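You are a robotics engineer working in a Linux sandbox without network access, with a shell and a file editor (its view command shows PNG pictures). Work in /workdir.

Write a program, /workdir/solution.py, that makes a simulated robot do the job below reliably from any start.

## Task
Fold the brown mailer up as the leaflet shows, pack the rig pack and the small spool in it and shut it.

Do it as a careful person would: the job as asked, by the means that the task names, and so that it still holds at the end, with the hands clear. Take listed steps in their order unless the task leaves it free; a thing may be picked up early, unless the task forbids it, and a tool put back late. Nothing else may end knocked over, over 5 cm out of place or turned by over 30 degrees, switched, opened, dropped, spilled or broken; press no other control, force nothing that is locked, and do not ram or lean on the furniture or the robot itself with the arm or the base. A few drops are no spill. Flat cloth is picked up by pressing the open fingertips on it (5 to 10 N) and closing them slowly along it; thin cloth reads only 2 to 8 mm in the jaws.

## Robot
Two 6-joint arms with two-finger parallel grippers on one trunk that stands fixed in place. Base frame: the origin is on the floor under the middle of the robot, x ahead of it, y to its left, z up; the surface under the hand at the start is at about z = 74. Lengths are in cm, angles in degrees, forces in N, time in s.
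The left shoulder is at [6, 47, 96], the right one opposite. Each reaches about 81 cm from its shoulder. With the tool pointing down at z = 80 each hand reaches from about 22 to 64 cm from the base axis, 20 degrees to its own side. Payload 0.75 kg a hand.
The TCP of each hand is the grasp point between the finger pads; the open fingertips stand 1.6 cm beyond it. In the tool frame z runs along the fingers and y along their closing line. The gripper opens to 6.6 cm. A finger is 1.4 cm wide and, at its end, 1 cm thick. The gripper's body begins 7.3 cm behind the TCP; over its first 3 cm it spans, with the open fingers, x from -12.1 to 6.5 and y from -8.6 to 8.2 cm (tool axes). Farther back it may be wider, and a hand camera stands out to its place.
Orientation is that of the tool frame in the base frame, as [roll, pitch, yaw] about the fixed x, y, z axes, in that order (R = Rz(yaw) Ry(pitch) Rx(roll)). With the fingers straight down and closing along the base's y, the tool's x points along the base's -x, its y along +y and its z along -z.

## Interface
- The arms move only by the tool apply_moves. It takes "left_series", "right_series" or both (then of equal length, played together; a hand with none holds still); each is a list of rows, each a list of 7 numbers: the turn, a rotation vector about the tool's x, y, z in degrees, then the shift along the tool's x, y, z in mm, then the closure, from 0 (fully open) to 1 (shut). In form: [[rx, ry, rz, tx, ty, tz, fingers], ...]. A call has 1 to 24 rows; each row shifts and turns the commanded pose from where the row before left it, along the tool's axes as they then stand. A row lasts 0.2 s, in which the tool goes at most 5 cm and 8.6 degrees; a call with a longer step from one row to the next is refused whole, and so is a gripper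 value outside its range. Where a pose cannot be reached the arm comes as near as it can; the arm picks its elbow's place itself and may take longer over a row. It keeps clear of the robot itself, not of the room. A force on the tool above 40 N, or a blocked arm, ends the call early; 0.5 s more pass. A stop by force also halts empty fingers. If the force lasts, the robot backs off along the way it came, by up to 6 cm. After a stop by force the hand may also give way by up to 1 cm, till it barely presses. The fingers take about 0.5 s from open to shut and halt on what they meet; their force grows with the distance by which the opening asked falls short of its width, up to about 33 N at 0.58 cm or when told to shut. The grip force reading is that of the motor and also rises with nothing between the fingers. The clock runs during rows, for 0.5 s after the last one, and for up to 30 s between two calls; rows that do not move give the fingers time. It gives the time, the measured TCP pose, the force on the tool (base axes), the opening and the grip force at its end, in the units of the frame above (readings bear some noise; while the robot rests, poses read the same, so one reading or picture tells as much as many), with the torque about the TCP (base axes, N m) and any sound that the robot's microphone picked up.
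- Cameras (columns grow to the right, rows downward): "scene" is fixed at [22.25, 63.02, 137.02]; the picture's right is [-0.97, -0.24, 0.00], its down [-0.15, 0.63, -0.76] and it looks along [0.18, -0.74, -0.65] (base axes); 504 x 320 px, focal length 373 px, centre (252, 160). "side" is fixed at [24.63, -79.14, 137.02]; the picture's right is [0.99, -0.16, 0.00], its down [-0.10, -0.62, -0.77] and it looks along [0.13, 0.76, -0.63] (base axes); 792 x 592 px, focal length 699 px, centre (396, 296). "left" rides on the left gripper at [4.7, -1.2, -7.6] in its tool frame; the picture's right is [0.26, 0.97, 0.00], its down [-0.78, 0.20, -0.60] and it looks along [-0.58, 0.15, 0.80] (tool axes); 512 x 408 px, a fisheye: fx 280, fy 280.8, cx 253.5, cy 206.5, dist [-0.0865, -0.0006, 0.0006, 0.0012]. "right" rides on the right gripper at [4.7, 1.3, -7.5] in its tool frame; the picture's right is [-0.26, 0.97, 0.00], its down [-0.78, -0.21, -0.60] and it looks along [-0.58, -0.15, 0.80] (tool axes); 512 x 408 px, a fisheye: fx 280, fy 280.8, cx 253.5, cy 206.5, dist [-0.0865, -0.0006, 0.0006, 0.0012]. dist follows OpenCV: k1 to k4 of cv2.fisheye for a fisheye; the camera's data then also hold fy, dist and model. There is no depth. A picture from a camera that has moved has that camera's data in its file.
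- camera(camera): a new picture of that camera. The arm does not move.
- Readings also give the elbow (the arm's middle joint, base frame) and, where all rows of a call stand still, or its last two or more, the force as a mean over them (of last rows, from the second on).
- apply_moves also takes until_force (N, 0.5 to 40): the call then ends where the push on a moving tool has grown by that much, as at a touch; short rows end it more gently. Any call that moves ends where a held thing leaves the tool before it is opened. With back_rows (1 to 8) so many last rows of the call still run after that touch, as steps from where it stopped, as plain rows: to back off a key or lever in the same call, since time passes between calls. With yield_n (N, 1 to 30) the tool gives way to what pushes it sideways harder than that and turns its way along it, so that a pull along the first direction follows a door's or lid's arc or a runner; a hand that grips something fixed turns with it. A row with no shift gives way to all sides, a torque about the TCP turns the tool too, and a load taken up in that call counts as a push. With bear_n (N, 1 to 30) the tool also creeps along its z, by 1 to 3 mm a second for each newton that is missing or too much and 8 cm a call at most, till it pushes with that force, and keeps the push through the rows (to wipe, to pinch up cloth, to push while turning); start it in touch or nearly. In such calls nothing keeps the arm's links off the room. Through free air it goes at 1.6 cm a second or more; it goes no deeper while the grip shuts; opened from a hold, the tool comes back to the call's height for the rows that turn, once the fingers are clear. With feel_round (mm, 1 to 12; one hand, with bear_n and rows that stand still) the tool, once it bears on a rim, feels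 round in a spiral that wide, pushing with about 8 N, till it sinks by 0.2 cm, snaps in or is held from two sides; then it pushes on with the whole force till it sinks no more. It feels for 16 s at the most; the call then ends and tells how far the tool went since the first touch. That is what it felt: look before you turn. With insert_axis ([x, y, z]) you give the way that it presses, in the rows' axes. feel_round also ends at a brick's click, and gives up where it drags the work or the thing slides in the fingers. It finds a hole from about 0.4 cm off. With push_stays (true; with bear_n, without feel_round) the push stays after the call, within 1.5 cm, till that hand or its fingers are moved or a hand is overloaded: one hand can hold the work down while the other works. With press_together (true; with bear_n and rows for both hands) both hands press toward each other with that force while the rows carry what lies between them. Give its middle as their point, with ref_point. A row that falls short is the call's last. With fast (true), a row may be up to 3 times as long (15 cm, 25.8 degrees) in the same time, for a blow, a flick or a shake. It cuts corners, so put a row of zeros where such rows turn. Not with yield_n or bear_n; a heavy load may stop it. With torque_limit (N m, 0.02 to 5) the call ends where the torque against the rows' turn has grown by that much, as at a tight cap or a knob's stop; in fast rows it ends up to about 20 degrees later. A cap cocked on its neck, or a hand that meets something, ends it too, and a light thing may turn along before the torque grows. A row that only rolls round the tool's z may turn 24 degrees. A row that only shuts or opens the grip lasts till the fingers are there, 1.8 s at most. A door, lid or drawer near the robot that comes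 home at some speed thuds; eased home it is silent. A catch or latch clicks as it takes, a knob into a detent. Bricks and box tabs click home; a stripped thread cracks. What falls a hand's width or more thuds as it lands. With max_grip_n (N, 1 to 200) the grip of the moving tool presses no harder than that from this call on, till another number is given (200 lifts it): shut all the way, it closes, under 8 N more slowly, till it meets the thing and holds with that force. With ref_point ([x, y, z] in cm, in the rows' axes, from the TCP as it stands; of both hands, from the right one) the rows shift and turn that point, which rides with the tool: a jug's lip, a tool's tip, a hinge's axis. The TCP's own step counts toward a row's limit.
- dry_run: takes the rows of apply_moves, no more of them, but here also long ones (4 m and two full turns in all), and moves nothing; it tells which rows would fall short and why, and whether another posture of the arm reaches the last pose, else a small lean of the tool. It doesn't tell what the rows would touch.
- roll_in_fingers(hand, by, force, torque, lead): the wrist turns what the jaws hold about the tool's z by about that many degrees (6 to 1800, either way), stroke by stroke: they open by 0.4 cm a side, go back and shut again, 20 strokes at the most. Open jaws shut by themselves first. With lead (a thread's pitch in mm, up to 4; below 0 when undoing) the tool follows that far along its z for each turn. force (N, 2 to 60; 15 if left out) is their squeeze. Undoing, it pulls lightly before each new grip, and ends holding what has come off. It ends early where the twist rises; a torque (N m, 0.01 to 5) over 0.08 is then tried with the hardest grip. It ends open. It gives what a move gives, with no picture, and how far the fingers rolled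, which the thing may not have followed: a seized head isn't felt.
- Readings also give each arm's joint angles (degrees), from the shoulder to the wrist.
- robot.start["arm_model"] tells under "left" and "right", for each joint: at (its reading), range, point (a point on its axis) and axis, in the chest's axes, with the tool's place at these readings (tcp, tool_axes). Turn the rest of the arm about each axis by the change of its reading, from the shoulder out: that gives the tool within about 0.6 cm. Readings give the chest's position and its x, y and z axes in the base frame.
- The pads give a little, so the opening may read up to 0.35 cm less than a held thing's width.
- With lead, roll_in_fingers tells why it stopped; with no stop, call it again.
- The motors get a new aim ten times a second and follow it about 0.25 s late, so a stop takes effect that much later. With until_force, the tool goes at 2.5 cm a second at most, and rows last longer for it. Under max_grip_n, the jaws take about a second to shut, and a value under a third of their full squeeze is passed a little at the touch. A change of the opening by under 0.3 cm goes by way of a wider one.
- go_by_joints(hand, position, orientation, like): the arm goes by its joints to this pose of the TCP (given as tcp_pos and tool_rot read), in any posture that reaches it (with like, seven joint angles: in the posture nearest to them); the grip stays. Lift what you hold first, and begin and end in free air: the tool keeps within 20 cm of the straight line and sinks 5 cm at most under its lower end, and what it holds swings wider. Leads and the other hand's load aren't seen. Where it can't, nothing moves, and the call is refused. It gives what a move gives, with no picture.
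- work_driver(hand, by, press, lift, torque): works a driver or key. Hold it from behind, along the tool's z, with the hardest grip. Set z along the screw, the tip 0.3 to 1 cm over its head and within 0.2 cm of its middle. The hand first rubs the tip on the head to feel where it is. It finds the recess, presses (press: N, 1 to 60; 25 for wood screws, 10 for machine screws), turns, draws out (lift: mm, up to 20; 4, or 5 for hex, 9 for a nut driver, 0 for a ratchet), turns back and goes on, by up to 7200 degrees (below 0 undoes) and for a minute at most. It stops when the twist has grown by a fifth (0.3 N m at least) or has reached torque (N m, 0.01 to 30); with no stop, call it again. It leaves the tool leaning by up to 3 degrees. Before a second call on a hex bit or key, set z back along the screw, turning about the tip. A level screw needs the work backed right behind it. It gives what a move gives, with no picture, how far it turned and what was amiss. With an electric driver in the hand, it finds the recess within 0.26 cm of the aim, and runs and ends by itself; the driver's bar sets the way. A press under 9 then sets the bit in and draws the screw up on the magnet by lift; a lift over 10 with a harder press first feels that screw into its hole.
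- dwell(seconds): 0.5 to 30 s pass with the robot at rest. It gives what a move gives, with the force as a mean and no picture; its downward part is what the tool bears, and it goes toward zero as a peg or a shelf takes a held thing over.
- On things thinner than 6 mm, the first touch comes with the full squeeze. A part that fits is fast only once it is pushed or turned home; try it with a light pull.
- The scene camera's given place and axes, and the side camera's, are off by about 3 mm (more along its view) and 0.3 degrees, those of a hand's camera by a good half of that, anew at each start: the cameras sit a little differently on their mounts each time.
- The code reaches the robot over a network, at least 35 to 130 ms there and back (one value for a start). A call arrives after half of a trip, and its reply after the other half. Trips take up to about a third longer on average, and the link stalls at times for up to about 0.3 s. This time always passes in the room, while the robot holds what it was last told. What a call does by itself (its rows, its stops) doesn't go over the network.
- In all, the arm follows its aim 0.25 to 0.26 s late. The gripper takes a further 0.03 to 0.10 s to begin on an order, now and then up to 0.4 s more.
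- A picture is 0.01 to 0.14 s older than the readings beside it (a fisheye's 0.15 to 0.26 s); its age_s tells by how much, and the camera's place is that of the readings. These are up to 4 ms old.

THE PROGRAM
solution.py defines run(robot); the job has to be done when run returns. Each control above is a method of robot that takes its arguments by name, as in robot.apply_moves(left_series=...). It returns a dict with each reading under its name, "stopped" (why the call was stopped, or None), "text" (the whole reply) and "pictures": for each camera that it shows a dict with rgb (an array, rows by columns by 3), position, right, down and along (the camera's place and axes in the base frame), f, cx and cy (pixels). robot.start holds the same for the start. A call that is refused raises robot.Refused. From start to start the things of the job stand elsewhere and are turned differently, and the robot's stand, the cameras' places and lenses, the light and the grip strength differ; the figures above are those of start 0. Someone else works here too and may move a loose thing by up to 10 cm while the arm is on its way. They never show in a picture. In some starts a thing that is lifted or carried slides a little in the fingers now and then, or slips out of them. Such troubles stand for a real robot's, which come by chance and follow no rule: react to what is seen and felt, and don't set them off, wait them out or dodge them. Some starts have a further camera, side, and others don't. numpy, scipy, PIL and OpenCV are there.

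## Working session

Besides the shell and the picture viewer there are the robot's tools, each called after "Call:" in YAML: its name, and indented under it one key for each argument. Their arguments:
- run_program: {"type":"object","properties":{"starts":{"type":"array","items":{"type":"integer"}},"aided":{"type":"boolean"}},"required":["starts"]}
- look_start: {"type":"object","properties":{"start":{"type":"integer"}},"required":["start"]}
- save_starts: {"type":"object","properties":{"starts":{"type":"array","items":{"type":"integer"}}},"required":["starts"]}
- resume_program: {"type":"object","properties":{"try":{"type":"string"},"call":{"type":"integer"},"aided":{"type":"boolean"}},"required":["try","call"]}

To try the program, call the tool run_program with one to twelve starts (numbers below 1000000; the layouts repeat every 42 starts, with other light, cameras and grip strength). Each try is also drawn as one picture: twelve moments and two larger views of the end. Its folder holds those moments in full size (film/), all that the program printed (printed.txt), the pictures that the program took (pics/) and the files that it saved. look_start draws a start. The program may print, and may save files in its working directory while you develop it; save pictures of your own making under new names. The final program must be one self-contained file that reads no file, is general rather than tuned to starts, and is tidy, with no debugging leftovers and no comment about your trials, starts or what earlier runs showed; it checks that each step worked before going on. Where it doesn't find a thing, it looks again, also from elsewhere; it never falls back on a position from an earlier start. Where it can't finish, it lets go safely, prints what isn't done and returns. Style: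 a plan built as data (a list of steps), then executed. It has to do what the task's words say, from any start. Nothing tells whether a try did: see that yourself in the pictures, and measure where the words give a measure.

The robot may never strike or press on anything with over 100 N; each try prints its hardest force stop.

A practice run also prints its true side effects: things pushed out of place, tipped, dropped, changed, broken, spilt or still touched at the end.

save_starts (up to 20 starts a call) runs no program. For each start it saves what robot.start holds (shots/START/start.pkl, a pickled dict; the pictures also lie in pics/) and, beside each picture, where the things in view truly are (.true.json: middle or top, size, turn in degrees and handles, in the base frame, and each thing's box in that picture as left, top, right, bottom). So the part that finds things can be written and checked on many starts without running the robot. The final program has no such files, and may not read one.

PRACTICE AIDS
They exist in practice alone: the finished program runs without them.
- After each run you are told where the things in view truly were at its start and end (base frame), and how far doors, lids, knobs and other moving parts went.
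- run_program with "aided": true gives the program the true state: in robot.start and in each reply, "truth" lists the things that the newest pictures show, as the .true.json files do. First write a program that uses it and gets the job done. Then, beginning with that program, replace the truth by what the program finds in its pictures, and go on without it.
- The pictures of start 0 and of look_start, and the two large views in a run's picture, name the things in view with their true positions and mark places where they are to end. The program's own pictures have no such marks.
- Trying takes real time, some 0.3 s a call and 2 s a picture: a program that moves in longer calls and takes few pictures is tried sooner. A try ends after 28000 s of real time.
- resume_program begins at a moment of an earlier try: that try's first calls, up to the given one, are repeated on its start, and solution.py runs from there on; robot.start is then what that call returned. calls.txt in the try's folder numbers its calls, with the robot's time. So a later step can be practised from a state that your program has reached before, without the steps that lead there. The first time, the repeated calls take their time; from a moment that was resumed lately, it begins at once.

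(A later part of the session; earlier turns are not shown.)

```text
truly, at the end (base frame, cm): brown mailer middle [32.0, 10.3, 74.1], turned -100.0 degrees; red beaded hook middle [45.9, -46.2, 75.6], turned -76.0 degrees; blue beaded hook middle [36.2, -47.6, 75.6], turned -96.0 degrees; order board middle [33.8, -30.4, 74.4], turned -103.0 degrees; yellow beaded hook middle [27.7, -45.8, 75.6], turned -82.0 degrees; brown mailer left wall top middle [33.5, 18.7, 80.0], turned to 89.5 degrees (shut 90.0, open 0.0); red rig braid middle [45.8, -56.9, 75.0]; blue rig braid middle [37.0, -57.8, 75.0]; rig parts board middle [37.0, -57.5, 74.7], turned -90.0 degrees; yellow rig braid middle [29.0, -56.3, 75.0]; brown mailer left outer wall middle [33.5, 19.0, 77.1], turned to 89.5 degrees (shut 90.0, open 0.0); brown mailer left back ear middle [36.5, 18.1, 77.1], turned to 89.4 degrees (shut 90.0, open 0.0); brown mailer left lid wing middle [33.9, 17.6, 77.7], turned to 93.2 degrees (shut 90.0, open 0.0); brown mailer left inner wall middle [33.4, 18.3, 77.1], turned to 89.8 degrees (shut 90.0, open 0.0); brown mailer left front ear middle [30.3, 19.2, 77.1], turned to 89.4 degrees (shut 90.0, open 0.0); red lead weight middle [46.0, -65.7, 75.7], turned -95.0 degrees
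truly, parts that move: brown mailer front wall turns from 90 (shut) to 0 (open) degrees: 0 at the start, 0 to 149.5 on the way, 83.8 at the end; brown mailer right front ear turns from 90 (shut) to 0 (open) degrees: -0 at the start, -30.8 to 155.7 on the way, 89.4 at the end; brown mailer right outer wall turns from 90 (shut) to 0 (open) degrees: -0 at the start, -0.1 to 90.5 on the way, 89.5 at the end; brown mailer back wall turns from 90 (shut) to 0 (open) degrees: -0 at the start, -0.4 to 133.1 on the way, 85.7 at the end; brown mailer right wall top turns from 90 (shut) to 0 (open) degrees: -0 at the start, -0 to 94.6 on the way, 90.6 at the end; brown mailer left front ear turns from 90 (shut) to 0 (open) degrees: -0 at the start, -30.8 to 142.8 on the way, 89.4 at the end; brown mailer right back ear turns from 90 (shut) to 0 (open) degrees: 0 at the start, -2.6 to 159.2 on the way, 89.4 at the end; brown mailer left inner wall turns from 90 (shut) to 0 (open) degrees: -0 at the start, -0 to 111.1 on the way, 89.8 at the end
0 s: survey
73 s: drag
85 s: ratchet back earL
98 s: ratchet back earL
110 s: ratchet back earL
122 s: carry
138 s: ratchet front
153 s: ratchet front
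165 s: ratchet front
178 s: ratchet front
191 s: crease front
230 s: raise back
261 s: hold back
274 s: recline
291 s: fold ear back earL
313 s: fold ear front earL
333 s: right front
350 s: close left
375 s: seat L
383 s: tip up
399 s: fold ear back earR
418 s: fold ear front earR
436 s: fold ear front earR
452 s: fold ear front earR
470 s: fold ear front earR
487 s: fold ear front earR
506 s: close right
541 s: seat R
551 s: pack rig pack
581 s: pack small spool
612 s: hold lid
632 s: clasp lid
655 s: fold wing
670 s: curl tuck
694 s: prop
706 s: tuck in
726 s: press lid

start 155: the program ran to its end; ended at 683 s after 438 calls; force stops 0; side effects: none; picture: runs/103_start155/film.png
truly, at the start (base frame, cm): brown mailer middle [34.9, 15.0, 74.1], turned -102.0 degrees; rig pack middle [45.7, -10.9, 75.7], turned 5.0 degrees; brown mailer inside top [35.3, 14.9, 74.3], turned -102.0 degrees; small spool middle [46.6, -20.2, 75.7], turned 5.0 degrees; order board middle [46.1, -15.4, 74.4], turned 5.0 degrees; brown mailer front wall middle [27.1, 16.7, 74.1], turned to 0.0 degrees (shut 90.0, open 0.0); brown mailer right inner wall middle [31.1, -2.7, 74.1], turned to -0.0 degrees (shut 90.0, open 0.0); brown mailer back wall middle [42.8, 13.3, 74.1], turned to -0.0 degrees (shut 90.0, open 0.0); brown mailer right outer wall middle [32.4, 3.5, 74.1], turned to -0.0 degrees (shut 90.0, open 0.0); brown mailer right front ear middle [24.9, 6.2, 74.1], turned to -0.0 degrees (shut 90.0, open 0.0); brown mailer right wall top middle [31.8, 0.4, 74.1], turned to -0.0 degrees (shut 90.0, open 0.0); brown mailer right back ear middle [40.4, 2.8, 74.1], turned to 0.0 degrees (shut 90.0, open 0.0); brown mailer left outer wall middle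 [37.5, 26.5, 74.1], turned to -0.0 degrees (shut 90.0, open 0.0); brown mailer left front ear middle [29.5, 27.2, 74.1], turned to -0.0 degrees (shut 90.0, open 0.0); brown mailer left back ear middle [45.0, 23.8, 74.1], turned to 0.0 degrees (shut 90.0, open 0.0); brown mailer right lid wing middle [48.5, 2.0, 74.1], turned to 0.0 degrees (shut 90.0, open 0.0)
truly, at the end (base frame, cm): brown mailer middle [32.2, 11.0, 74.1], turned -102.0 degrees; red beaded hook middle [45.9, -36.2, 75.6], turned -76.0 degrees; blue beaded hook middle [36.2, -37.6, 75.6], turned -96.0 degrees; blue rig braid middle [37.0, -47.8, 75.0]; red rig braid middle [45.8, -46.9, 75.0]; rig parts board middle [37.0, -47.5, 74.7], turned -90.0 degrees; yellow beaded hook middle [27.7, -35.8, 75.6], turned -82.0 degrees; yellow rig braid middle [29.0, -46.3, 75.0]; brown mailer left wall top middle [34.0, 19.3, 80.0], turned to 88.0 degrees (shut 90.0, open 0.0); red lead weight middle [46.0, -55.7, 75.7], turned -95.0 degrees; blue lead weight middle [37.0, -57.2, 75.7], turned -80.0 degrees; yellow lead weight middle [29.6, -54.7, 75.7], turned -104.0 degrees; brown mailer left outer wall middle [34.1, 19.6, 77.1], turned to 89.5 degrees (shut 90.0, open 0.0); brown mailer left back ear middle [37.1, 18.6, 77.1], turned to 89.4 degrees (shut 90.0, open 0.0); brown mailer left lid wing middle [34.4, 18.3, 77.8], turned to 93.3 degrees (shut 90.0, open 0.0); brown mailer left inner wall middle [33.9, 18.9, 77.2], turned to 91.3 degrees (shut 90.0, open 0.0)
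truly, parts that move: brown mailer front wall turns from 90 (shut) to 0 (open) degrees: 0 at the start, 0 to 150.4 on the way, 83.4 at the end; brown mailer right inner wall turns from 90 (shut) to 0 (open) degrees: -0 at the start, -0 to 110.2 on the way, 91 at the end; brown mailer back wall turns from 90 (shut) to 0 (open) degrees: -0 at the start, -0.1 to 133.9 on the way, 85.2 at the end; brown mailer right outer wall turns from 90 (shut) to 0 (open) degrees: -0 at the start, -0.1 to 90.5 on the way, 89.5 at the end; brown mailer right front ear turns from 90 (shut) to 0 (open) degrees: -0 at the start, -34.4 to 143.5 on the way, 89.4 at the end; brown mailer right wall top turns from 90 (shut) to 0 (open) degrees: -0 at the start, -0 to 95.3 on the way, 88.3 at the end; brown mailer right back ear turns from 90 (shut) to 0 (open) degrees: 0 at the start, -2.6 to 150.3 on the way, 89.4 at the end; brown mailer left outer wall turns from 90 (shut) to 0 (open) degrees: -0 at the start, -0 to 90.5 on the way, 89.5 at the end
0 s: survey
71 s: drag
82 s: ratchet back earL
96 s: ratchet back earL
109 s: carry
125 s: ratchet front
140 s: ratchet front
152 s: ratchet front
164 s: crease front
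206 s: raise back
240 s: raise back
261 s: hold back
274 s: recline
291 s: fold ear back earL
312 s: fold ear front earL
329 s: right front
347 s: close left
377 s: seat L
388 s: tip up
405 s: fold ear back earR
423 s: fold ear front earR
442 s: close right
477 s: seat R
486 s: pack rig pack
515 s: pack small spool
545 s: hold lid
564 s: clasp lid
587 s: fold wing
603 s: curl tuck
626 s: prop
642 s: tuck in
663 s: press lid

start 156: the program ran to its end; ended at 683 s after 451 calls; force stops 0; side effects: none; picture: runs/103_start156/film.png
truly, at the start (base frame, cm): brown mailer middle [39.6, 15.3, 74.1], turned -85.0 degrees; rig pack middle [42.0, -21.9, 75.7], turned 158.0 degrees; brown mailer inside top [40.0, 15.4, 74.3], turned -85.0 degrees; small spool middle [45.5, -13.3, 75.7], turned 158.0 degrees; order board middle [43.7, -17.8, 74.4], turned 158.0 degrees; brown mailer left back ear middle [46.6, 26.7, 74.1], turned to 0.0 degrees (shut 90.0, open 0.0); brown mailer left outer wall middle [38.7, 27.1, 74.1], turned to -0.0 degrees (shut 90.0, open 0.0); brown mailer left wall top middle [38.4, 30.3, 74.1], turned to -0.0 degrees (shut 90.0, open 0.0); brown mailer left inner wall middle [38.2, 33.4, 74.1], turned to -0.0 degrees (shut 90.0, open 0.0); brown mailer back wall middle [47.7, 16.0, 74.1], turned to -0.0 degrees (shut 90.0, open 0.0); brown mailer left lid wing middle [54.8, 26.4, 74.1], turned to 0.0 degrees (shut 90.0, open 0.0); brown mailer left front ear middle [30.9, 25.4, 74.1], turned to -0.0 degrees (shut 90.0, open 0.0); brown mailer right inner wall middle [41.1, -2.7, 74.1], turned to -0.0 degrees (shut 90.0, open 0.0); brown mailer lid middle [55.5, 16.7, 74.1], turned to -0.0 degrees (shut 90.0,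 open 0.0); brown mailer front wall middle [31.7, 14.7, 74.1], turned to 0.0 degrees (shut 90.0, open 0.0); brown mailer right wall top middle [40.9, 0.4, 74.1], turned to -0.0 degrees (shut 90.0, open 0.0)
truly, at the end (base frame, cm): brown mailer middle [31.7, 10.0, 74.1], turned -100.0 degrees; blue beaded hook middle [41.2, -37.6, 75.6], turned -96.0 degrees; yellow beaded hook middle [32.7, -35.8, 75.6], turned -82.0 degrees; blue rig braid middle [42.0, -47.8, 75.0]; red beaded hook middle [50.9, -36.2, 75.6], turned -76.0 degrees; yellow rig braid middle [34.1, -46.3, 75.0]; rig parts board middle [42.0, -47.5, 74.7], turned -90.0 degrees; red rig braid middle [50.8, -46.9, 75.0]; yellow lead weight middle [34.6, -54.7, 75.7], turned -104.0 degrees; brown mailer left wall top middle [33.3, 18.4, 80.0], turned to 90.2 degrees (shut 90.0, open 0.0); blue lead weight middle [42.0, -57.2, 75.7], turned -80.0 degrees; red lead weight middle [51.0, -55.7, 75.7], turned -95.0 degrees; brown mailer left outer wall middle [33.3, 18.7, 77.1], turned to 89.5 degrees (shut 90.0, open 0.0); brown mailer left lid wing middle [33.5, 17.4, 77.6], turned to 93.6 degrees (shut 90.0, open 0.0); brown mailer left inner wall middle [33.2, 18.0, 77.1], turned to 89.1 degrees (shut 90.0, open 0.0); brown mailer left front ear middle [30.1, 19.0, 77.1], turned to 89.4 degrees (shut 90.0, open 0.0)
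truly, parts that move: brown mailer left back ear turns from 90 (shut) to 0 (open) degrees: 0 at the start, -15.6 to 157.5 on the way, 89.4 at the end; brown mailer left outer wall turns from 90 (shut) to 0 (open) degrees: -0 at the start, -0 to 90.5 on the way, 89.5 at the end; brown mailer left wall top turns from 90 (shut) to 0 (open) degrees: -0 at the start, -0.1 to 98.3 on the way, 90.2 at the end; brown mailer left inner wall turns from 90 (shut) to 0 (open) degrees: -0 at the start, -0 to 110.6 on the way, 89.1 at the end; brown mailer back wall turns from 90 (shut) to 0 (open) degrees: -0 at the start, -0.5 to 134.2 on the way, 88.2 at the end; brown mailer left lid wing turns from 90 (shut) to 0 (open) degrees: 0 at the start, -0.1 to 163 on the way, 93.6 at the end; brown mailer left front ear turns from 90 (shut) to 0 (open) degrees: -0 at the start, -39 to 152.8 on the way, 89.4 at the end; brown mailer right inner wall turns from 90 (shut) to 0 (open) degrees: -0 at the start, -0 to 109.8 on the way, 88.6 at the end
0 s: survey
70 s: ratchet back earL
86 s: ratchet back earL
99 s: carry
115 s: ratchet front
130 s: ratchet front
143 s: ratchet front
156 s: crease front
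197 s: raise back
230 s: hold back
246 s: recline
264 s: fold ear back earL
285 s: fold ear front earL
301 s: fold ear front earL
319 s: right front
336 s: close left
361 s: seat L
370 s: tip up
389 s: fold ear back earR
408 s: fold ear front earR
427 s: fold ear front earR
444 s: close right
478 s: seat R
487 s: pack rig pack
519 s: pack small spool
544 s: hold lid
564 s: clasp lid
587 s: fold wing
602 s: curl tuck
626 s: prop
638 s: tuck in
662 s: press lid

start 157: the program ran to its end; ended at 854 s after 535 calls; force stops 3, the hardest at 47 N; side effects: none; picture: runs/103_start157/film.png
truly, at the start (base frame, cm): brown mailer middle [35.8, 12.1, 74.1], turned -82.0 degrees; rig pack middle [42.8, -25.0, 75.7], turned -89.0 degrees; brown mailer inside top [36.2, 12.1, 74.3], turned -82.0 degrees; small spool middle [33.5, -25.1, 75.7], turned -89.0 degrees; brown mailer back wall middle [43.8, 13.2, 74.1], turned to -0.0 degrees (shut 90.0, open 0.0); brown mailer left outer wall middle [34.3, 23.7, 74.1], turned to -0.0 degrees (shut 90.0, open 0.0); brown mailer left back ear middle [42.3, 23.8, 74.1], turned to 0.0 degrees (shut 90.0, open 0.0); brown mailer left wall top middle [33.9, 26.9, 74.1], turned to -0.0 degrees (shut 90.0, open 0.0); brown mailer front wall middle [27.9, 11.0, 74.1], turned to 0.0 degrees (shut 90.0, open 0.0); brown mailer left front ear middle [26.6, 21.7, 74.1], turned to -0.0 degrees (shut 90.0, open 0.0); brown mailer lid middle [51.6, 14.2, 74.1], turned to -0.0 degrees (shut 90.0, open 0.0); brown mailer left inner wall middle [33.4, 30.1, 74.1], turned to -0.0 degrees (shut 90.0, open 0.0); brown mailer left lid wing middle [50.4, 23.9, 74.1], turned to 0.0 degrees (shut 90.0, open 0.0); brown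 mailer right back ear middle [45.1, 2.5, 74.1], turned to 0.0 degrees (shut 90.0, open 0.0); brown mailer right outer wall middle [37.4, 0.4, 74.1], turned to -0.0 degrees (shut 90.0, open 0.0); brown mailer right front ear middle [29.4, 0.4, 74.1], turned to -0.0 degrees (shut 90.0, open 0.0)
truly, at the end (base frame, cm): brown mailer middle [32.1, 10.4, 74.1], turned -99.0 degrees; red beaded hook middle [45.9, -41.2, 75.6], turned -76.0 degrees; blue beaded hook middle [36.2, -42.6, 75.6], turned -96.0 degrees; yellow beaded hook middle [27.7, -40.8, 75.6], turned -82.0 degrees; red rig braid middle [45.8, -51.9, 75.0]; blue rig braid middle [37.0, -52.8, 75.0]; rig parts board middle [37.0, -52.5, 74.7], turned -90.0 degrees; order board middle [38.3, -25.0, 74.4], turned -89.0 degrees; brown mailer left wall top middle [33.5, 18.8, 80.0], turned to 88.5 degrees (shut 90.0, open 0.0); yellow rig braid middle [29.0, -51.3, 75.0]; brown mailer left outer wall middle [33.5, 19.1, 77.1], turned to 89.5 degrees (shut 90.0, open 0.0); brown mailer left lid wing middle [33.8, 17.9, 77.8], turned to 90.9 degrees (shut 90.0, open 0.0); brown mailer left inner wall middle [33.4, 18.4, 77.2], turned to 90.8 degrees (shut 90.0, open 0.0); brown mailer left front ear middle [30.3, 19.3, 77.1], turned to 89.4 degrees (shut 90.0, open 0.0); red lead weight middle [46.0, -60.7, 75.7], turned -95.0 degrees; blue lead weight middle [37.0, -62.2, 75.7], turned -80.0 degrees
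truly, parts that move: brown mailer back wall turns from 90 (shut) to 0 (open) degrees: -0 at the start, -0.2 to 130.8 on the way, 86.6 at the end; brown mailer left outer wall turns from 90 (shut) to 0 (open) degrees: -0 at the start, -0 to 90.5 on the way, 89.5 at the end; brown mailer left back ear turns from 90 (shut) to 0 (open) degrees: 0 at the start, -15.1 to 150.1 on the way, 89.4 at the end; brown mailer left wall top turns from 90 (shut) to 0 (open) degrees: -0 at the start, -0.1 to 98.5 on the way, 88.5 at the end; brown mailer front wall turns from 90 (shut) to 0 (open) degrees: 0 at the start, 0 to 150.9 on the way, 83.6 at the end; brown mailer left front ear turns from 90 (shut) to 0 (open) degrees: -0 at the start, -36.1 to 152.9 on the way, 89.4 at the end; brown mailer lid turns from 90 (shut) to 0 (open) degrees: -0 at the start, -83.4 to 93.9 on the way, 93.9 at the end; brown mailer left inner wall turns from 90 (shut) to 0 (open) degrees: -0 at the start, -0.1 to 111.3 on the way, 90.8 at the end
0 s: survey
69 s: drag
80 s: ratchet back earL
92 s: ratchet back earL
105 s: carry
120 s: ratchet front
135 s: ratchet front
147 s: ratchet front
160 s: crease front
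201 s: raise back
233 s: hold back
246 s: recline
264 s: fold ear back earL
286 s: fold ear front earL
306 s: fold ear front earL
323 s: right front
340 s: close left
365 s: seat L
374 s: tip up
396 s: fold ear back earR
414 s: fold ear front earR
432 s: close right
Trying again: stopped in row 5 (right hand): the force on the tool passed its limit at 47 N (the readings are from after the stop); the commanded pose is now the measured one.
513 s: tip up
533 s: close right
Trying again: stopped in row 11 (right hand): the force on the tool passed its limit at 40 N (the readings are from after the stop); the commanded pose is now the measured one.
560 s: tip up
583 s: close right
624 s: latch again R
658 s: seat R
666 s: pack rig pack
694 s: pack small spool
727 s: hold lid
746 s: clasp lid
769 s: fold wing
784 s: curl tuck
805 s: prop
814 s: tuck in
834 s: press lid

start 158: the program ran to its end; ended at 663 s after 446 calls; force stops 0; side effects: none; picture: runs/103_start158/film.png
truly, at the start (base frame, cm): brown mailer middle [37.3, 13.2, 74.1], turned -60.0 degrees; rig pack middle [50.5, -26.2, 75.7], turned -99.0 degrees; brown mailer inside top [37.7, 13.4, 74.3], turned -60.0 degrees; small spool middle [41.3, -24.7, 75.7], turned -99.0 degrees; order board middle [46.1, -25.5, 74.4], turned -99.0 degrees; red beaded hook middle [45.9, -41.2, 75.6], turned -76.0 degrees; blue beaded hook middle [36.2, -42.6, 75.6], turned -96.0 degrees; brown mailer right inner wall middle [46.4, -2.4, 74.1], turned to -0.0 degrees (shut 90.0, open 0.0); yellow beaded hook middle [27.7, -40.8, 75.6], turned -82.0 degrees; brown mailer right wall top middle [44.9, 0.3, 74.1], turned to -0.0 degrees (shut 90.0, open 0.0); brown mailer right front ear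 middle [35.9, 0.0, 74.1], turned to -0.0 degrees (shut 90.0, open 0.0); brown mailer front wall middle [30.4, 9.2, 74.1], turned to 0.0 degrees (shut 90.0, open 0.0); brown mailer left front ear middle [25.1, 18.5, 74.1], turned to -0.0 degrees (shut 90.0, open 0.0); brown mailer left outer wall middle [31.4, 23.4, 74.1], turned to -0.0 degrees (shut 90.0, open 0.0); brown mailer right outer wall middle [43.2, 3.1, 74.1], turned to -0.0 degrees (shut 90.0, open 0.0); brown mailer left wall top middle [29.8, 26.2, 74.1], turned to -0.0 degrees (shut 90.0, open 0.0)
truly, at the end (base frame, cm): brown mailer middle [32.3, 10.9, 74.1], turned -101.0 degrees; red beaded hook middle [45.9, -41.2, 75.6], turned -76.0 degrees; blue beaded hook middle [36.2, -42.6, 75.6], turned -96.0 degrees; yellow beaded hook middle [27.7, -40.8, 75.6], turned -82.0 degrees; red rig braid middle [45.8, -51.9, 75.0]; blue rig braid middle [37.0, -52.8, 75.0]; rig parts board middle [37.0, -52.5, 74.7], turned -90.0 degrees; brown mailer left wall top middle [33.9, 19.3, 79.9], turned to 92.5 degrees (shut 90.0, open 0.0); order board middle [46.1, -25.5, 74.4], turned -99.0 degrees; yellow rig braid middle [29.0, -51.3, 75.0]; brown mailer left outer wall middle [34.0, 19.6, 77.1], turned to 89.5 degrees (shut 90.0, open 0.0); brown mailer left lid wing middle [34.3, 18.2, 77.6], turned to 93.3 degrees (shut 90.0, open 0.0); brown mailer left inner wall middle [33.8, 18.9, 77.1], turned to 86.8 degrees (shut 90.0, open 0.0); brown mailer left front ear middle [30.8, 19.9, 77.1], turned to 89.4 degrees (shut 90.0, open 0.0); red lead weight middle [46.0, -60.7, 75.7], turned -95.0 degrees; blue lead weight middle [37.0, -62.2, 75.7], turned -80.0 degrees
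truly, parts that move: brown mailer right inner wall turns from 90 (shut) to 0 (open) degrees: -0 at the start, -0 to 109.9 on the way, 86.4 at the end; brown mailer right wall top turns from 90 (shut) to 0 (open) degrees: -0 at the start, -0 to 95.9 on the way, 92.8 at the end; brown mailer right front ear turns from 90 (shut) to 0 (open) degrees: -0 at the start, -37.8 to 157.2 on the way, 89.4 at the end; brown mailer front wall turns from 90 (shut) to 0 (open) degrees: 0 at the start, 0 to 151.4 on the way, 84.5 at the end; brown mailer left front ear turns from 90 (shut) to 0 (open) degrees: -0 at the start, -37.8 to 153.2 on the way, 89.4 at the end; brown mailer left outer wall turns from 90 (shut) to 0 (open) degrees: -0 at the start, -0 to 90.5 on the way, 89.5 at the end; brown mailer right outer wall turns from 90 (shut) to 0 (open) degrees: -0 at the start, -0.1 to 90.4 on the way, 89.5 at the end; brown mailer left wall top turns from 90 (shut) to 0 (open) degrees: -0 at the start, -0 to 99.1 on the way, 92.5 at the end
0 s: survey
70 s: drag
80 s: ratchet back earL
92 s: ratchet back earL
104 s: ratchet back earL
116 s: carry
131 s: ratchet front
145 s: ratchet front
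157 s: crease front
198 s: raise back
232 s: hold back
244 s: recline
259 s: fold ear back earL
278 s: fold ear front earL
298 s: fold ear front earL
314 s: right front
330 s: close left
353 s: seat L
362 s: tip up
377 s: fold ear back earR
395 s: fold ear front earR
412 s: fold ear front earR
429 s: close right
456 s: seat R
465 s: pack rig pack
496 s: pack small spool
528 s: hold lid
547 s: clasp lid
574 s: fold wing
589 s: curl tuck
612 s: prop
623 s: tuck in
642 s: press lid

start 159: the program ran to its end; ended at 374 s after 397 calls; force stops 0; side effects: none; picture: runs/103_start159/film.png
truly, at the start (base frame, cm): brown mailer middle [34.1, 24.6, 74.1], turned -123.0 degrees; rig pack middle [36.0, -4.2, 75.7], turned 17.0 degrees; brown mailer inside top [34.4, 24.4, 74.3], turned -123.0 degrees; small spool middle [38.6, -13.2, 75.7], turned 17.0 degrees; brown mailer front wall middle [27.4, 28.9, 74.1], turned to 0.0 degrees (shut 90.0, open 0.0); brown mailer back wall middle [40.9, 20.2, 74.1], turned to -0.0 degrees (shut 90.0, open 0.0); brown mailer right outer wall middle [27.8, 14.7, 74.1], turned to -0.0 degrees (shut 90.0, open 0.0); brown mailer left outer wall middle [40.4, 34.5, 74.1], turned to -0.0 degrees (shut 90.0, open 0.0); brown mailer right front ear middle [21.6, 19.8, 74.1], turned to -0.0 degrees (shut 90.0, open 0.0); brown mailer left front ear middle [33.2, 37.9, 74.1], turned to -0.0 degrees (shut 90.0, open 0.0); brown mailer right back ear middle [35.0, 11.3, 74.1], turned to 0.0 degrees (shut 90.0, open 0.0); brown mailer left back ear middle [46.6, 29.3, 74.1], turned to 0.0 degrees (shut 90.0, open 0.0); brown mailer right wall top middle [26.0, 12.0, 74.1], turned to -0.0 degrees (shut 90.0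, open 0.0); brown mailer left wall top middle [42.2, 37.2, 74.1], turned to -0.0 degrees (shut 90.0, open 0.0); brown mailer lid middle [47.5, 16.0, 74.1], turned to -0.0 degrees (shut 90.0, open 0.0); brown mailer right inner wall middle [24.3, 9.3, 74.1], turned to -0.0 degrees (shut 90.0, open 0.0)
truly, at the end (base frame, cm): brown mailer middle [34.4, 24.7, 74.2], turned -84.0 degrees; rig pack middle [36.0, -4.3, 75.7], turned 16.0 degrees; brown mailer inside top [34.8, 24.7, 74.3], turned -84.0 degrees; small spool middle [38.6, -13.2, 75.7], turned 16.0 degrees; brown mailer left back ear middle [41.2, 35.6, 75.7], turned to 44.6 degrees (shut 90.0, open 0.0); blue rig braid middle [37.0, -37.8, 75.0]; red lead weight middle [46.0, -45.7, 75.7], turned -95.0 degrees; red rig braid middle [45.8, -36.9, 75.0]; blue lead weight middle [37.0, -47.2, 75.7], turned -80.0 degrees; rig parts board middle [37.0, -37.5, 74.7], turned -90.0 degrees; brown mailer left wall top middle [32.8, 39.6, 74.2], turned to -0.0 degrees (shut 90.0, open 0.0); brown mailer left outer wall middle [33.1, 36.4, 74.2], turned to 0.0 degrees (shut 90.0, open 0.0); brown mailer left inner wall middle [32.5, 42.7, 74.2], turned to 0.0 degrees (shut 90.0, open 0.0); brown mailer left lid wing middle [49.2, 36.1, 74.2], turned to 0.2 degrees (shut 90.0, open 0.0); yellow lead weight middle [29.6, -44.7, 75.7], turned -104.0 degrees; blue beaded hook middle [36.2, -27.6, 75.6], turned -96.0 degrees
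truly, parts that move: brown mailer front wall turns from 90 (shut) to 0 (open) degrees: 0 at the start, 0 to 0.1 on the way, 0.1 at the end; brown mailer back wall turns from 90 (shut) to 0 (open) degrees: -0 at the start, -0.2 to 0.1 on the way, -0.2 at the end; brown mailer right outer wall turns from 90 (shut) to 0 (open) degrees: -0 at the start, -0 to 0.4 on the way, 0.3 at the end; brown mailer left outer wall turns from 90 (shut) to 0 (open) degrees: -0 at the start, -0 to 0.2 on the way, 0 at the end; brown mailer right front ear turns from 90 (shut) to 0 (open) degrees: -0 at the start, -0 to 1.3 on the way, 1.2 at the end; brown mailer left front ear turns from 90 (shut) to 0 (open) degrees: -0 at the start, -0 to -0 on the way, 0 at the end; brown mailer right back ear turns from 90 (shut) to 0 (open) degrees: 0 at the start, 0 to 1.3 on the way, 1.3 at the end; brown mailer left back ear turns from 90 (shut) to 0 (open) degrees: 0 at the start, 0 to 83 on the way, 44.6 at the end
0 s: survey
69 s: drag
82 s: drag
91 s: drag
101 s: drag
110 s: ratchet back earL
123 s: ratchet back earL
135 s: carry
150 s: ratchet front
Trying again: a row fell short.
163 s: ratchet front
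Trying again: a row fell short.
172 s: ratchet front
Trying again: a row fell short.
181 s: ratchet front
Trying again: a row fell short.
190 s: ratchet front
Trying again: a row fell short.
199 s: ratchet front
Trying again: a row fell short.
208 s: ratchet front
Trying again: a row fell short.
217 s: ratchet front
Trying again: a row fell short.
226 s: ratchet front
Trying again: a row fell short.
235 s: ratchet front
Trying again: a row fell short.
244 s: ratchet front
Trying again: a row fell short.
253 s: ratchet front
Trying again: a row fell short.
262 s: ratchet front
Trying again: a row fell short.
271 s: ratchet front
Trying again: a row fell short.
280 s: ratchet front
Trying again: a row fell short.
289 s: ratchet front
Trying again: a row fell short.
297 s: ratchet front
Trying again: a row fell short.
307 s: ratchet front
Trying again: a row fell short.
316 s: ratchet front
Trying again: a row fell short.
324 s: ratchet front
Trying again: a row fell short.
332 s: ratchet front
Trying again: a row fell short.
342 s: ratchet front
Trying again: a row fell short.
350 s: ratchet front
Trying again: a row fell short.
359 s: ratchet front
Trying again: a row fell short.
Not done: folding the front wall up, folding the back wall up, closing the left side, closing the right side, packing the rig pack, packing the small spool, folding the wings and the tuck flap in and shutting the lid.

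start 160: the program ran to its end; ended at 672 s after 448 calls; force stops 0; side effects: none; picture: runs/103_start160/film.png
truly, at the start (base frame, cm): brown mailer middle [37.5, 17.8, 74.1], turned -81.0 degrees; rig pack middle [50.6, -17.1, 75.7], turned -81.0 degrees; brown mailer inside top [37.9, 17.8, 74.3], turned -81.0 degrees; small spool middle [41.5, -18.6, 75.7], turned -81.0 degrees; brown mailer front wall middle [29.6, 16.5, 74.1], turned to 0.0 degrees (shut 90.0, open 0.0); brown mailer right front ear middle [31.4, 5.9, 74.1], turned to -0.0 degrees (shut 90.0, open 0.0); brown mailer right outer wall middle [39.4, 6.2, 74.1], turned to -0.0 degrees (shut 90.0, open 0.0); brown mailer left front ear middle [28.0, 27.1, 74.1], turned to -0.0 degrees (shut 90.0, open 0.0); brown mailer back wall middle [45.5, 19.0, 74.1], turned to -0.0 degrees (shut 90.0, open 0.0); brown mailer right wall top middle [39.9, 3.0, 74.1], turned to -0.0 degrees (shut 90.0, open 0.0); brown mailer left outer wall middle [35.7, 29.4, 74.1], turned to -0.0 degrees (shut 90.0, open 0.0); brown mailer right back ear middle [47.0, 8.4, 74.1], turned to 0.0 degrees (shut 90.0, open 0.0); brown mailer right inner wall middle [40.4, -0.1, 74.1], turned to -0.0 degrees (shut 90.0, open 0.0); brown mailer left wall top middle [35.2, 32.6, 74.1], turned to -0.0 degrees (shut 90.0, open 0.0); brown mailer left back ear middle [43.7, 29.6, 74.1], turned to 0.0 degrees (shut 90.0, open 0.0); brown mailer left inner wall middle [34.7, 35.7, 74.1], turned to -0.0 degrees (shut 90.0, open 0.0)
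truly, at the end (base frame, cm): brown mailer middle [31.7, 11.2, 74.1], turned -99.0 degrees; blue beaded hook middle [41.2, -32.6, 75.6], turned -96.0 degrees; blue rig braid middle [42.0, -42.8, 75.0]; rig parts board middle [42.0, -42.5, 74.7], turned -90.0 degrees; yellow rig braid middle [34.0, -41.3, 75.0]; red rig braid middle [50.8, -41.9, 75.0]; yellow beaded hook middle [32.7, -30.8, 75.6], turned -82.0 degrees; red beaded hook middle [50.9, -31.2, 75.6], turned -76.0 degrees; yellow lead weight middle [34.6, -49.7, 75.7], turned -104.0 degrees; blue lead weight middle [42.0, -52.2, 75.7], turned -80.0 degrees; red lead weight middle [51.0, -50.7, 75.7], turned -95.0 degrees; brown mailer left wall top middle [33.1, 19.6, 80.0], turned to 89.9 degrees (shut 90.0, open 0.0); brown mailer left outer wall middle [33.2, 19.9, 77.1], turned to 89.5 degrees (shut 90.0, open 0.0); brown mailer left inner wall middle [33.0, 19.2, 77.1], turned to 89.3 degrees (shut 90.0, open 0.0); brown mailer left lid wing middle [33.5, 18.3, 77.6], turned to 100.3 degrees (shut 90.0, open 0.0); brown mailer left front ear middle [29.9, 20.1, 77.1], turned to 89.4 degrees (shut 90.0, open 0.0)
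truly, parts that move: brown mailer front wall turns from 90 (shut) to 0 (open) degrees: 0 at the start, 0 to 152.2 on the way, 84.2 at the end; brown mailer right front ear turns from 90 (shut) to 0 (open) degrees: -0 at the start, -41.2 to 150 on the way, 89.4 at the end; brown mailer right outer wall turns from 90 (shut) to 0 (open) degrees: -0 at the start, -0.1 to 90.5 on the way, 89.5 at the end; brown mailer left front ear turns from 90 (shut) to 0 (open) degrees: -0 at the start, -41.2 to 146.6 on the way, 89.4 at the end; brown mailer back wall turns from 90 (shut) to 0 (open) degrees: -0 at the start, -0.2 to 133.5 on the way, 86.3 at the end; brown mailer right wall top turns from 90 (shut) to 0 (open) degrees: -0 at the start, -0 to 98.3 on the way, 91.8 at the end; brown mailer left outer wall turns from 90 (shut) to 0 (open) degrees: -0 at the start, -0 to 90.5 on the way, 89.5 at the end; brown mailer right back ear turns from 90 (shut) to 0 (open) degrees: 0 at the start, -1.8 to 152 on the way, 89.4 at the end
0 s: survey
72 s: ratchet back earL
87 s: ratchet back earL
99 s: carry
114 s: ratchet front
129 s: ratchet front
141 s: ratchet front
154 s: crease front
193 s: raise back
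224 s: hold back
240 s: recline
256 s: fold ear back earL
276 s: fold ear front earL
296 s: fold ear front earL
311 s: right front
327 s: close left
352 s: seat L
360 s: tip up
384 s: fold ear back earR
402 s: fold ear front earR
421 s: close right
451 s: seat R
460 s: pack rig pack
491 s: pack small spool
519 s: hold lid
548 s: clasp lid
570 s: fold wing
585 s: fold wing
600 s: curl tuck
621 s: prop
633 s: tuck in
652 s: press lid

start 161: the program ran to its end; ended at 696 s after 441 calls; force stops 0; side effects: none; picture: runs/103_start161/film.png
truly, at the start (base frame, cm): brown mailer middle [34.1, 15.1, 74.1], turned -101.0 degrees; rig pack middle [35.1, -21.9, 75.7], turned 102.0 degrees; brown mailer inside top [34.5, 15.0, 74.3], turned -101.0 degrees; small spool middle [44.2, -19.9, 75.7], turned 102.0 degrees; brown mailer front wall middle [26.2, 16.5, 74.1], turned to 0.0 degrees (shut 90.0, open 0.0); brown mailer back wall middle [42.0, 13.6, 74.1], turned to -0.0 degrees (shut 90.0, open 0.0); brown mailer right outer wall middle [32.0, 3.5, 74.1], turned to -0.0 degrees (shut 90.0, open 0.0); brown mailer right front ear middle [24.4, 6.0, 74.1], turned to -0.0 degrees (shut 90.0, open 0.0); brown mailer right inner wall middle [30.8, -2.7, 74.1], turned to -0.0 degrees (shut 90.0, open 0.0); brown mailer right back ear middle [39.9, 3.1, 74.1], turned to 0.0 degrees (shut 90.0, open 0.0); brown mailer left outer wall middle [36.3, 26.6, 74.1], turned to -0.0 degrees (shut 90.0, open 0.0); brown mailer right wall top middle [31.4, 0.3, 74.1], turned to -0.0 degrees (shut 90.0, open 0.0); brown mailer left front ear middle [28.3, 27.1, 74.1], turned to -0.0 degrees (shut 90.0, open 0.0); order board middle [39.5, -20.9,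 74.4], turned 102.0 degrees; brown mailer left back ear middle [43.8, 24.2, 74.1], turned to 0.0 degrees (shut 90.0, open 0.0); brown mailer left wall top middle [36.8, 29.8, 74.1], turned to -0.0 degrees (shut 90.0, open 0.0)
truly, at the end (base frame, cm): brown mailer middle [32.5, 10.2, 74.1], turned -102.0 degrees; blue beaded hook middle [41.2, -37.6, 75.6], turned -96.0 degrees; yellow beaded hook middle [32.7, -35.8, 75.6], turned -82.0 degrees; blue rig braid middle [42.0, -47.8, 75.0]; red beaded hook middle [50.9, -36.2, 75.6], turned -76.0 degrees; yellow rig braid middle [34.1, -46.3, 75.0]; rig parts board middle [42.0, -47.5, 74.7], turned -90.0 degrees; red rig braid middle [50.8, -46.9, 75.0]; yellow lead weight middle [34.6, -54.7, 75.7], turned -104.0 degrees; brown mailer left wall top middle [34.3, 18.5, 80.0], turned to 88.6 degrees (shut 90.0, open 0.0); blue lead weight middle [42.0, -57.2, 75.7], turned -80.0 degrees; red lead weight middle [51.0, -55.7, 75.7], turned -95.0 degrees; brown mailer left outer wall middle [34.4, 18.9, 77.1], turned to 89.5 degrees (shut 90.0, open 0.0); brown mailer left back ear middle [37.3, 17.9, 77.1], turned to 89.4 degrees (shut 90.0, open 0.0); brown mailer left lid wing middle [34.6, 17.5, 77.9], turned to 94.1 degrees (shut 90.0, open 0.0); brown mailer left inner wall middle [34.2, 18.2, 77.2], turned to 90.7 degrees (shut 90.0, open 0.0)
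truly, parts that move: brown mailer front wall turns from 90 (shut) to 0 (open) degrees: 0 at the start, 0 to 151.7 on the way, 83.8 at the end; brown mailer back wall turns from 90 (shut) to 0 (open) degrees: -0 at the start, -0.4 to 133.3 on the way, 85.9 at the end; brown mailer right outer wall turns from 90 (shut) to 0 (open) degrees: -0 at the start, -0.1 to 90.5 on the way, 89.5 at the end; brown mailer right front ear turns from 90 (shut) to 0 (open) degrees: -0 at the start, -39.1 to 146.4 on the way, 89.4 at the end; brown mailer right inner wall turns from 90 (shut) to 0 (open) degrees: -0 at the start, -0 to 110.6 on the way, 88.6 at the end; brown mailer right back ear turns from 90 (shut) to 0 (open) degrees: 0 at the start, -2.9 to 156.3 on the way, 89.4 at the end; brown mailer left outer wall turns from 90 (shut) to 0 (open) degrees: -0 at the start, -0.1 to 90.5 on the way, 89.5 at the end; brown mailer right wall top turns from 90 (shut) to 0 (open) degrees: -0 at the start, -0 to 96.7 on the way, 90.7 at the end
0 s: survey
72 s: drag
83 s: ratchet back earL
96 s: ratchet back earL
108 s: carry
123 s: ratchet front
138 s: ratchet front
149 s: ratchet front
161 s: crease front
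202 s: raise back
236 s: raise back
260 s: hold back
284 s: recline
301 s: fold ear back earL
323 s: fold ear front earL
341 s: fold ear front earL
357 s: right front
373 s: close left
397 s: seat L
405 s: tip up
420 s: fold ear back earR
439 s: fold ear front earR
458 s: close right
494 s: seat R
504 s: pack rig pack
533 s: pack small spool
558 s: hold lid
576 s: clasp lid
608 s: fold wing
623 s: curl tuck
646 s: prop
655 s: tuck in
674 s: press lid

start 162: the program ran to its end; ended at 985 s after 564 calls; force stops 3, the hardest at 50 N; side effects: none; picture: runs/103_start162/film.png
truly, at the start (base frame, cm): brown mailer middle [30.9, 27.7, 74.1], turned -85.0 degrees; rig pack middle [47.3, -12.9, 75.7], turned -161.0 degrees; brown mailer inside top [31.3, 27.7, 74.3], turned -85.0 degrees; small spool middle [44.2, -4.2, 75.7], turned -161.0 degrees; brown mailer back wall middle [38.9, 28.4, 74.1], turned to -0.0 degrees (shut 90.0, open 0.0); brown mailer left back ear middle [37.7, 39.1, 74.1], turned to 0.0 degrees (shut 90.0, open 0.0); brown mailer left outer wall middle [29.8, 39.4, 74.1], turned to -0.0 degrees (shut 90.0, open 0.0); brown mailer lid middle [46.7, 29.1, 74.1], turned to -0.0 degrees (shut 90.0, open 0.0); brown mailer left lid wing middle [45.9, 38.9, 74.1], turned to 0.0 degrees (shut 90.0, open 0.0); brown mailer left wall top middle [29.5, 42.6, 74.1], turned to -0.0 degrees (shut 90.0, open 0.0); brown mailer right inner wall middle [32.5, 9.6, 74.1], turned to -0.0 degrees (shut 90.0, open 0.0); brown mailer front wall middle [22.9, 26.9, 74.1], turned to 0.0 degrees (shut 90.0, open 0.0); brown mailer right back ear middle [39.7, 17.7, 74.1], turned to 0.0 degrees (shut 90.0, open 0.0); brown mailer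 left front ear middle [22.0, 37.6, 74.1], turned to -0.0 degrees (shut 90.0, open 0.0); brown mailer right wall top middle [32.2, 12.8, 74.1], turned to -0.0 degrees (shut 90.0, open 0.0); brown mailer left inner wall middle [29.2, 45.7, 74.1], turned to -0.0 degrees (shut 90.0, open 0.0)
truly, at the end (base frame, cm): brown mailer middle [31.6, 10.5, 74.1], turned -97.0 degrees; blue rig braid middle [37.0, -37.8, 75.0]; red lead weight middle [46.0, -45.7, 75.7], turned -95.0 degrees; red rig braid middle [45.8, -36.9, 75.0]; blue lead weight middle [37.0, -47.2, 75.7], turned -80.0 degrees; rig parts board middle [37.0, -37.5, 74.7], turned -90.0 degrees; yellow lead weight middle [29.6, -44.7, 75.7], turned -104.0 degrees; blue beaded hook middle [36.2, -27.6, 75.6], turned -96.0 degrees; red beaded hook middle [45.9, -26.2, 75.6], turned -76.0 degrees; yellow rig braid middle [29.0, -36.3, 75.0]; brown mailer left wall top middle [32.7, 19.0, 80.0], turned to 86.5 degrees (shut 90.0, open 0.0); brown mailer left outer wall middle [32.7, 19.3, 77.1], turned to 89.5 degrees (shut 90.0, open 0.0); yellow beaded hook middle [27.7, -25.8, 75.6], turned -82.0 degrees; brown mailer left lid wing middle [33.1, 18.0, 77.6], turned to 92.9 degrees (shut 90.0, open 0.0); brown mailer left inner wall middle [32.6, 18.6, 77.2], turned to 92.8 degrees (shut 90.0, open 0.0); brown mailer left front ear middle [29.5, 19.4, 77.1], turned to 89.4 degrees (shut 90.0, open 0.0)
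truly, parts that move: brown mailer back wall turns from 90 (shut) to 0 (open) degrees: -0 at the start, -0.1 to 134.2 on the way, 86.5 at the end; brown mailer left back ear turns from 90 (shut) to 0 (open) degrees: 0 at the start, -16.6 to 160.6 on the way, 89.4 at the end; brown mailer left outer wall turns from 90 (shut) to 0 (open) degrees: -0 at the start, -0.1 to 90.5 on the way, 89.5 at the end; brown mailer lid turns from 90 (shut) to 0 (open) degrees: -0 at the start, -80.3 to 96.2 on the way, 96.2 at the end; brown mailer left lid wing turns from 90 (shut) to 0 (open) degrees: 0 at the start, 0 to 162.5 on the way, 92.9 at the end; brown mailer left wall top turns from 90 (shut) to 0 (open) degrees: -0 at the start, -0 to 99.3 on the way, 86.5 at the end; brown mailer right inner wall turns from 90 (shut) to 0 (open) degrees: -0 at the start, -90.6 to 110.4 on the way, 88.9 at the end; brown mailer front wall turns from 90 (shut) to 0 (open) degrees: 0 at the start, 0 to 152.8 on the way, 83.8 at the end
0 s: survey
67 s: drag
80 s: ratchet back earL
94 s: ratchet back earL
107 s: ratchet front
124 s: ratchet front
136 s: ratchet front
149 s: crease front
190 s: carry
207 s: raise back
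244 s: hold back
257 s: recline
274 s: fold ear back earL
295 s: fold ear front earL
313 s: fold ear front earL
329 s: right front
342 s: close left
368 s: seat L
378 s: tip up
393 s: fold ear back earR
412 s: fold ear front earR
431 s: close right
Trying again: stopped in row 5 (right hand): the force on the tool passed its limit at 50 N (the readings are from after the stop); the commanded pose is now the measured one.
508 s: tip up
569 s: close right
Trying again: stopped in row 2 (right hand): the force on the tool passed its limit at 46 N (the readings are from after the stop); the commanded pose is now the measured one.
616 s: tip up
641 s: close right
684 s: tip up
708 s: close right
749 s: latch again R
784 s: seat R
792 s: pack rig pack
818 s: pack small spool
848 s: hold lid
866 s: clasp lid
890 s: fold wing
906 s: curl tuck
928 s: prop
944 s: tuck in
963 s: press lid

start 163: the program ran to its end; ended at 662 s after 444 calls; force stops 0; side effects: none; picture: runs/103_start163/film.png
truly, at the start (base frame, cm): brown mailer middle [40.8, 21.3, 74.1], turned -84.0 degrees; rig pack middle [50.8, -17.6, 75.7], turned 145.0 degrees; brown mailer inside top [41.2, 21.3, 74.3], turned -84.0 degrees; small spool middle [56.1, -10.0, 75.7], turned 145.0 degrees; brown mailer front wall middle [32.8, 20.5, 74.1], turned to 0.0 degrees (shut 90.0, open 0.0); brown mailer left outer wall middle [39.6, 33.0, 74.1], turned to -0.0 degrees (shut 90.0, open 0.0); brown mailer left front ear middle [31.8, 31.2, 74.1], turned to -0.0 degrees (shut 90.0, open 0.0); brown mailer back wall middle [48.8, 22.1, 74.1], turned to -0.0 degrees (shut 90.0, open 0.0); brown mailer left wall top middle [39.3, 36.2, 74.1], turned to -0.0 degrees (shut 90.0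, open 0.0); brown mailer left back ear middle [47.6, 32.8, 74.1], turned to 0.0 degrees (shut 90.0, open 0.0); brown mailer right inner wall middle [42.6, 3.3, 74.1], turned to -0.0 degrees (shut 90.0, open 0.0); brown mailer left inner wall middle [38.9, 39.3, 74.1], turned to -0.0 degrees (shut 90.0, open 0.0); brown mailer right outer wall middle [42.0, 9.6, 74.1], turned to -0.0 degrees (shut 90.0, open 0.0); brown mailer right front ear middle [34.0, 9.8, 74.1], turned to -0.0 degrees (shut 90.0, open 0.0); brown mailer right wall top middle [42.3, 6.4, 74.1], turned to -0.0 degrees (shut 90.0, open 0.0); brown mailer right back ear middle [49.7, 11.4, 74.1], turned to 0.0 degrees (shut 90.0, open 0.0)
truly, at the end (base frame, cm): brown mailer middle [32.6, 10.6, 74.1], turned -98.0 degrees; blue beaded hook middle [41.2, -32.6, 75.6], turned -96.0 degrees; blue rig braid middle [42.0, -42.8, 75.0]; rig parts board middle [42.0, -42.5, 74.7], turned -90.0 degrees; yellow rig braid middle [34.0, -41.3, 75.0]; yellow beaded hook middle [32.7, -30.8, 75.6], turned -82.0 degrees; red rig braid middle [50.8, -41.9, 75.0]; yellow lead weight middle [34.6, -49.7, 75.7], turned -104.0 degrees; red beaded hook middle [50.9, -31.2, 75.6], turned -76.0 degrees; blue lead weight middle [42.0, -52.2, 75.7], turned -80.0 degrees; red lead weight middle [51.0, -50.7, 75.7], turned -95.0 degrees; brown mailer left wall top middle [33.8, 19.0, 79.9], turned to 92.7 degrees (shut 90.0, open 0.0); brown mailer left outer wall middle [33.9, 19.3, 77.1], turned to 89.5 degrees (shut 90.0, open 0.0); brown mailer left lid wing middle [34.1, 18.0, 77.6], turned to 93.8 degrees (shut 90.0, open 0.0); brown mailer left inner wall middle [33.8, 18.6, 77.1], turned to 86.5 degrees (shut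 90.0, open 0.0); brown mailer left front ear middle [30.7, 19.5, 77.1], turned to 89.4 degrees (shut 90.0, open 0.0)
truly, parts that move: brown mailer front wall turns from 90 (shut) to 0 (open) degrees: 0 at the start, 0 to 155.4 on the way, 84.5 at the end; brown mailer left outer wall turns from 90 (shut) to 0 (open) degrees: -0 at the start, -0 to 90.5 on the way, 89.5 at the end; brown mailer left front ear turns from 90 (shut) to 0 (open) degrees: -0 at the start, -52.3 to 144.4 on the way, 89.4 at the end; brown mailer back wall turns from 90 (shut) to 0 (open) degrees: -0 at the start, -0.1 to 135.4 on the way, 88.3 at the end; brown mailer left wall top turns from 90 (shut) to 0 (open) degrees: -0 at the start, -0 to 99.1 on the way, 92.7 at the end; brown mailer left back ear turns from 90 (shut) to 0 (open) degrees: 0 at the start, -14.9 to 164.5 on the way, 89.4 at the end; brown mailer right inner wall turns from 90 (shut) to 0 (open) degrees: -0 at the start, -0 to 110.4 on the way, 86.5 at the end; brown mailer left inner wall turns from 90 (shut) to 0 (open) degrees: -0 at the start, -0 to 110 on the way, 86.5 at the end
0 s: survey
68 s: ratchet back earL
83 s: ratchet back earL
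95 s: carry
110 s: ratchet front
124 s: ratchet front
136 s: ratchet front
148 s: crease front
187 s: raise back
218 s: hold back
235 s: recline
252 s: fold ear back earL
274 s: fold ear front earL
294 s: fold ear front earL
309 s: right front
326 s: close left
351 s: seat L
359 s: tip up
375 s: fold ear back earR
393 s: fold ear front earR
412 s: fold ear front earR
428 s: close right
460 s: seat R
468 s: pack rig pack
496 s: pack small spool
525 s: hold lid
553 s: clasp lid
574 s: fold wing
589 s: curl tuck
611 s: prop
624 s: tuck in
643 s: press lid
```

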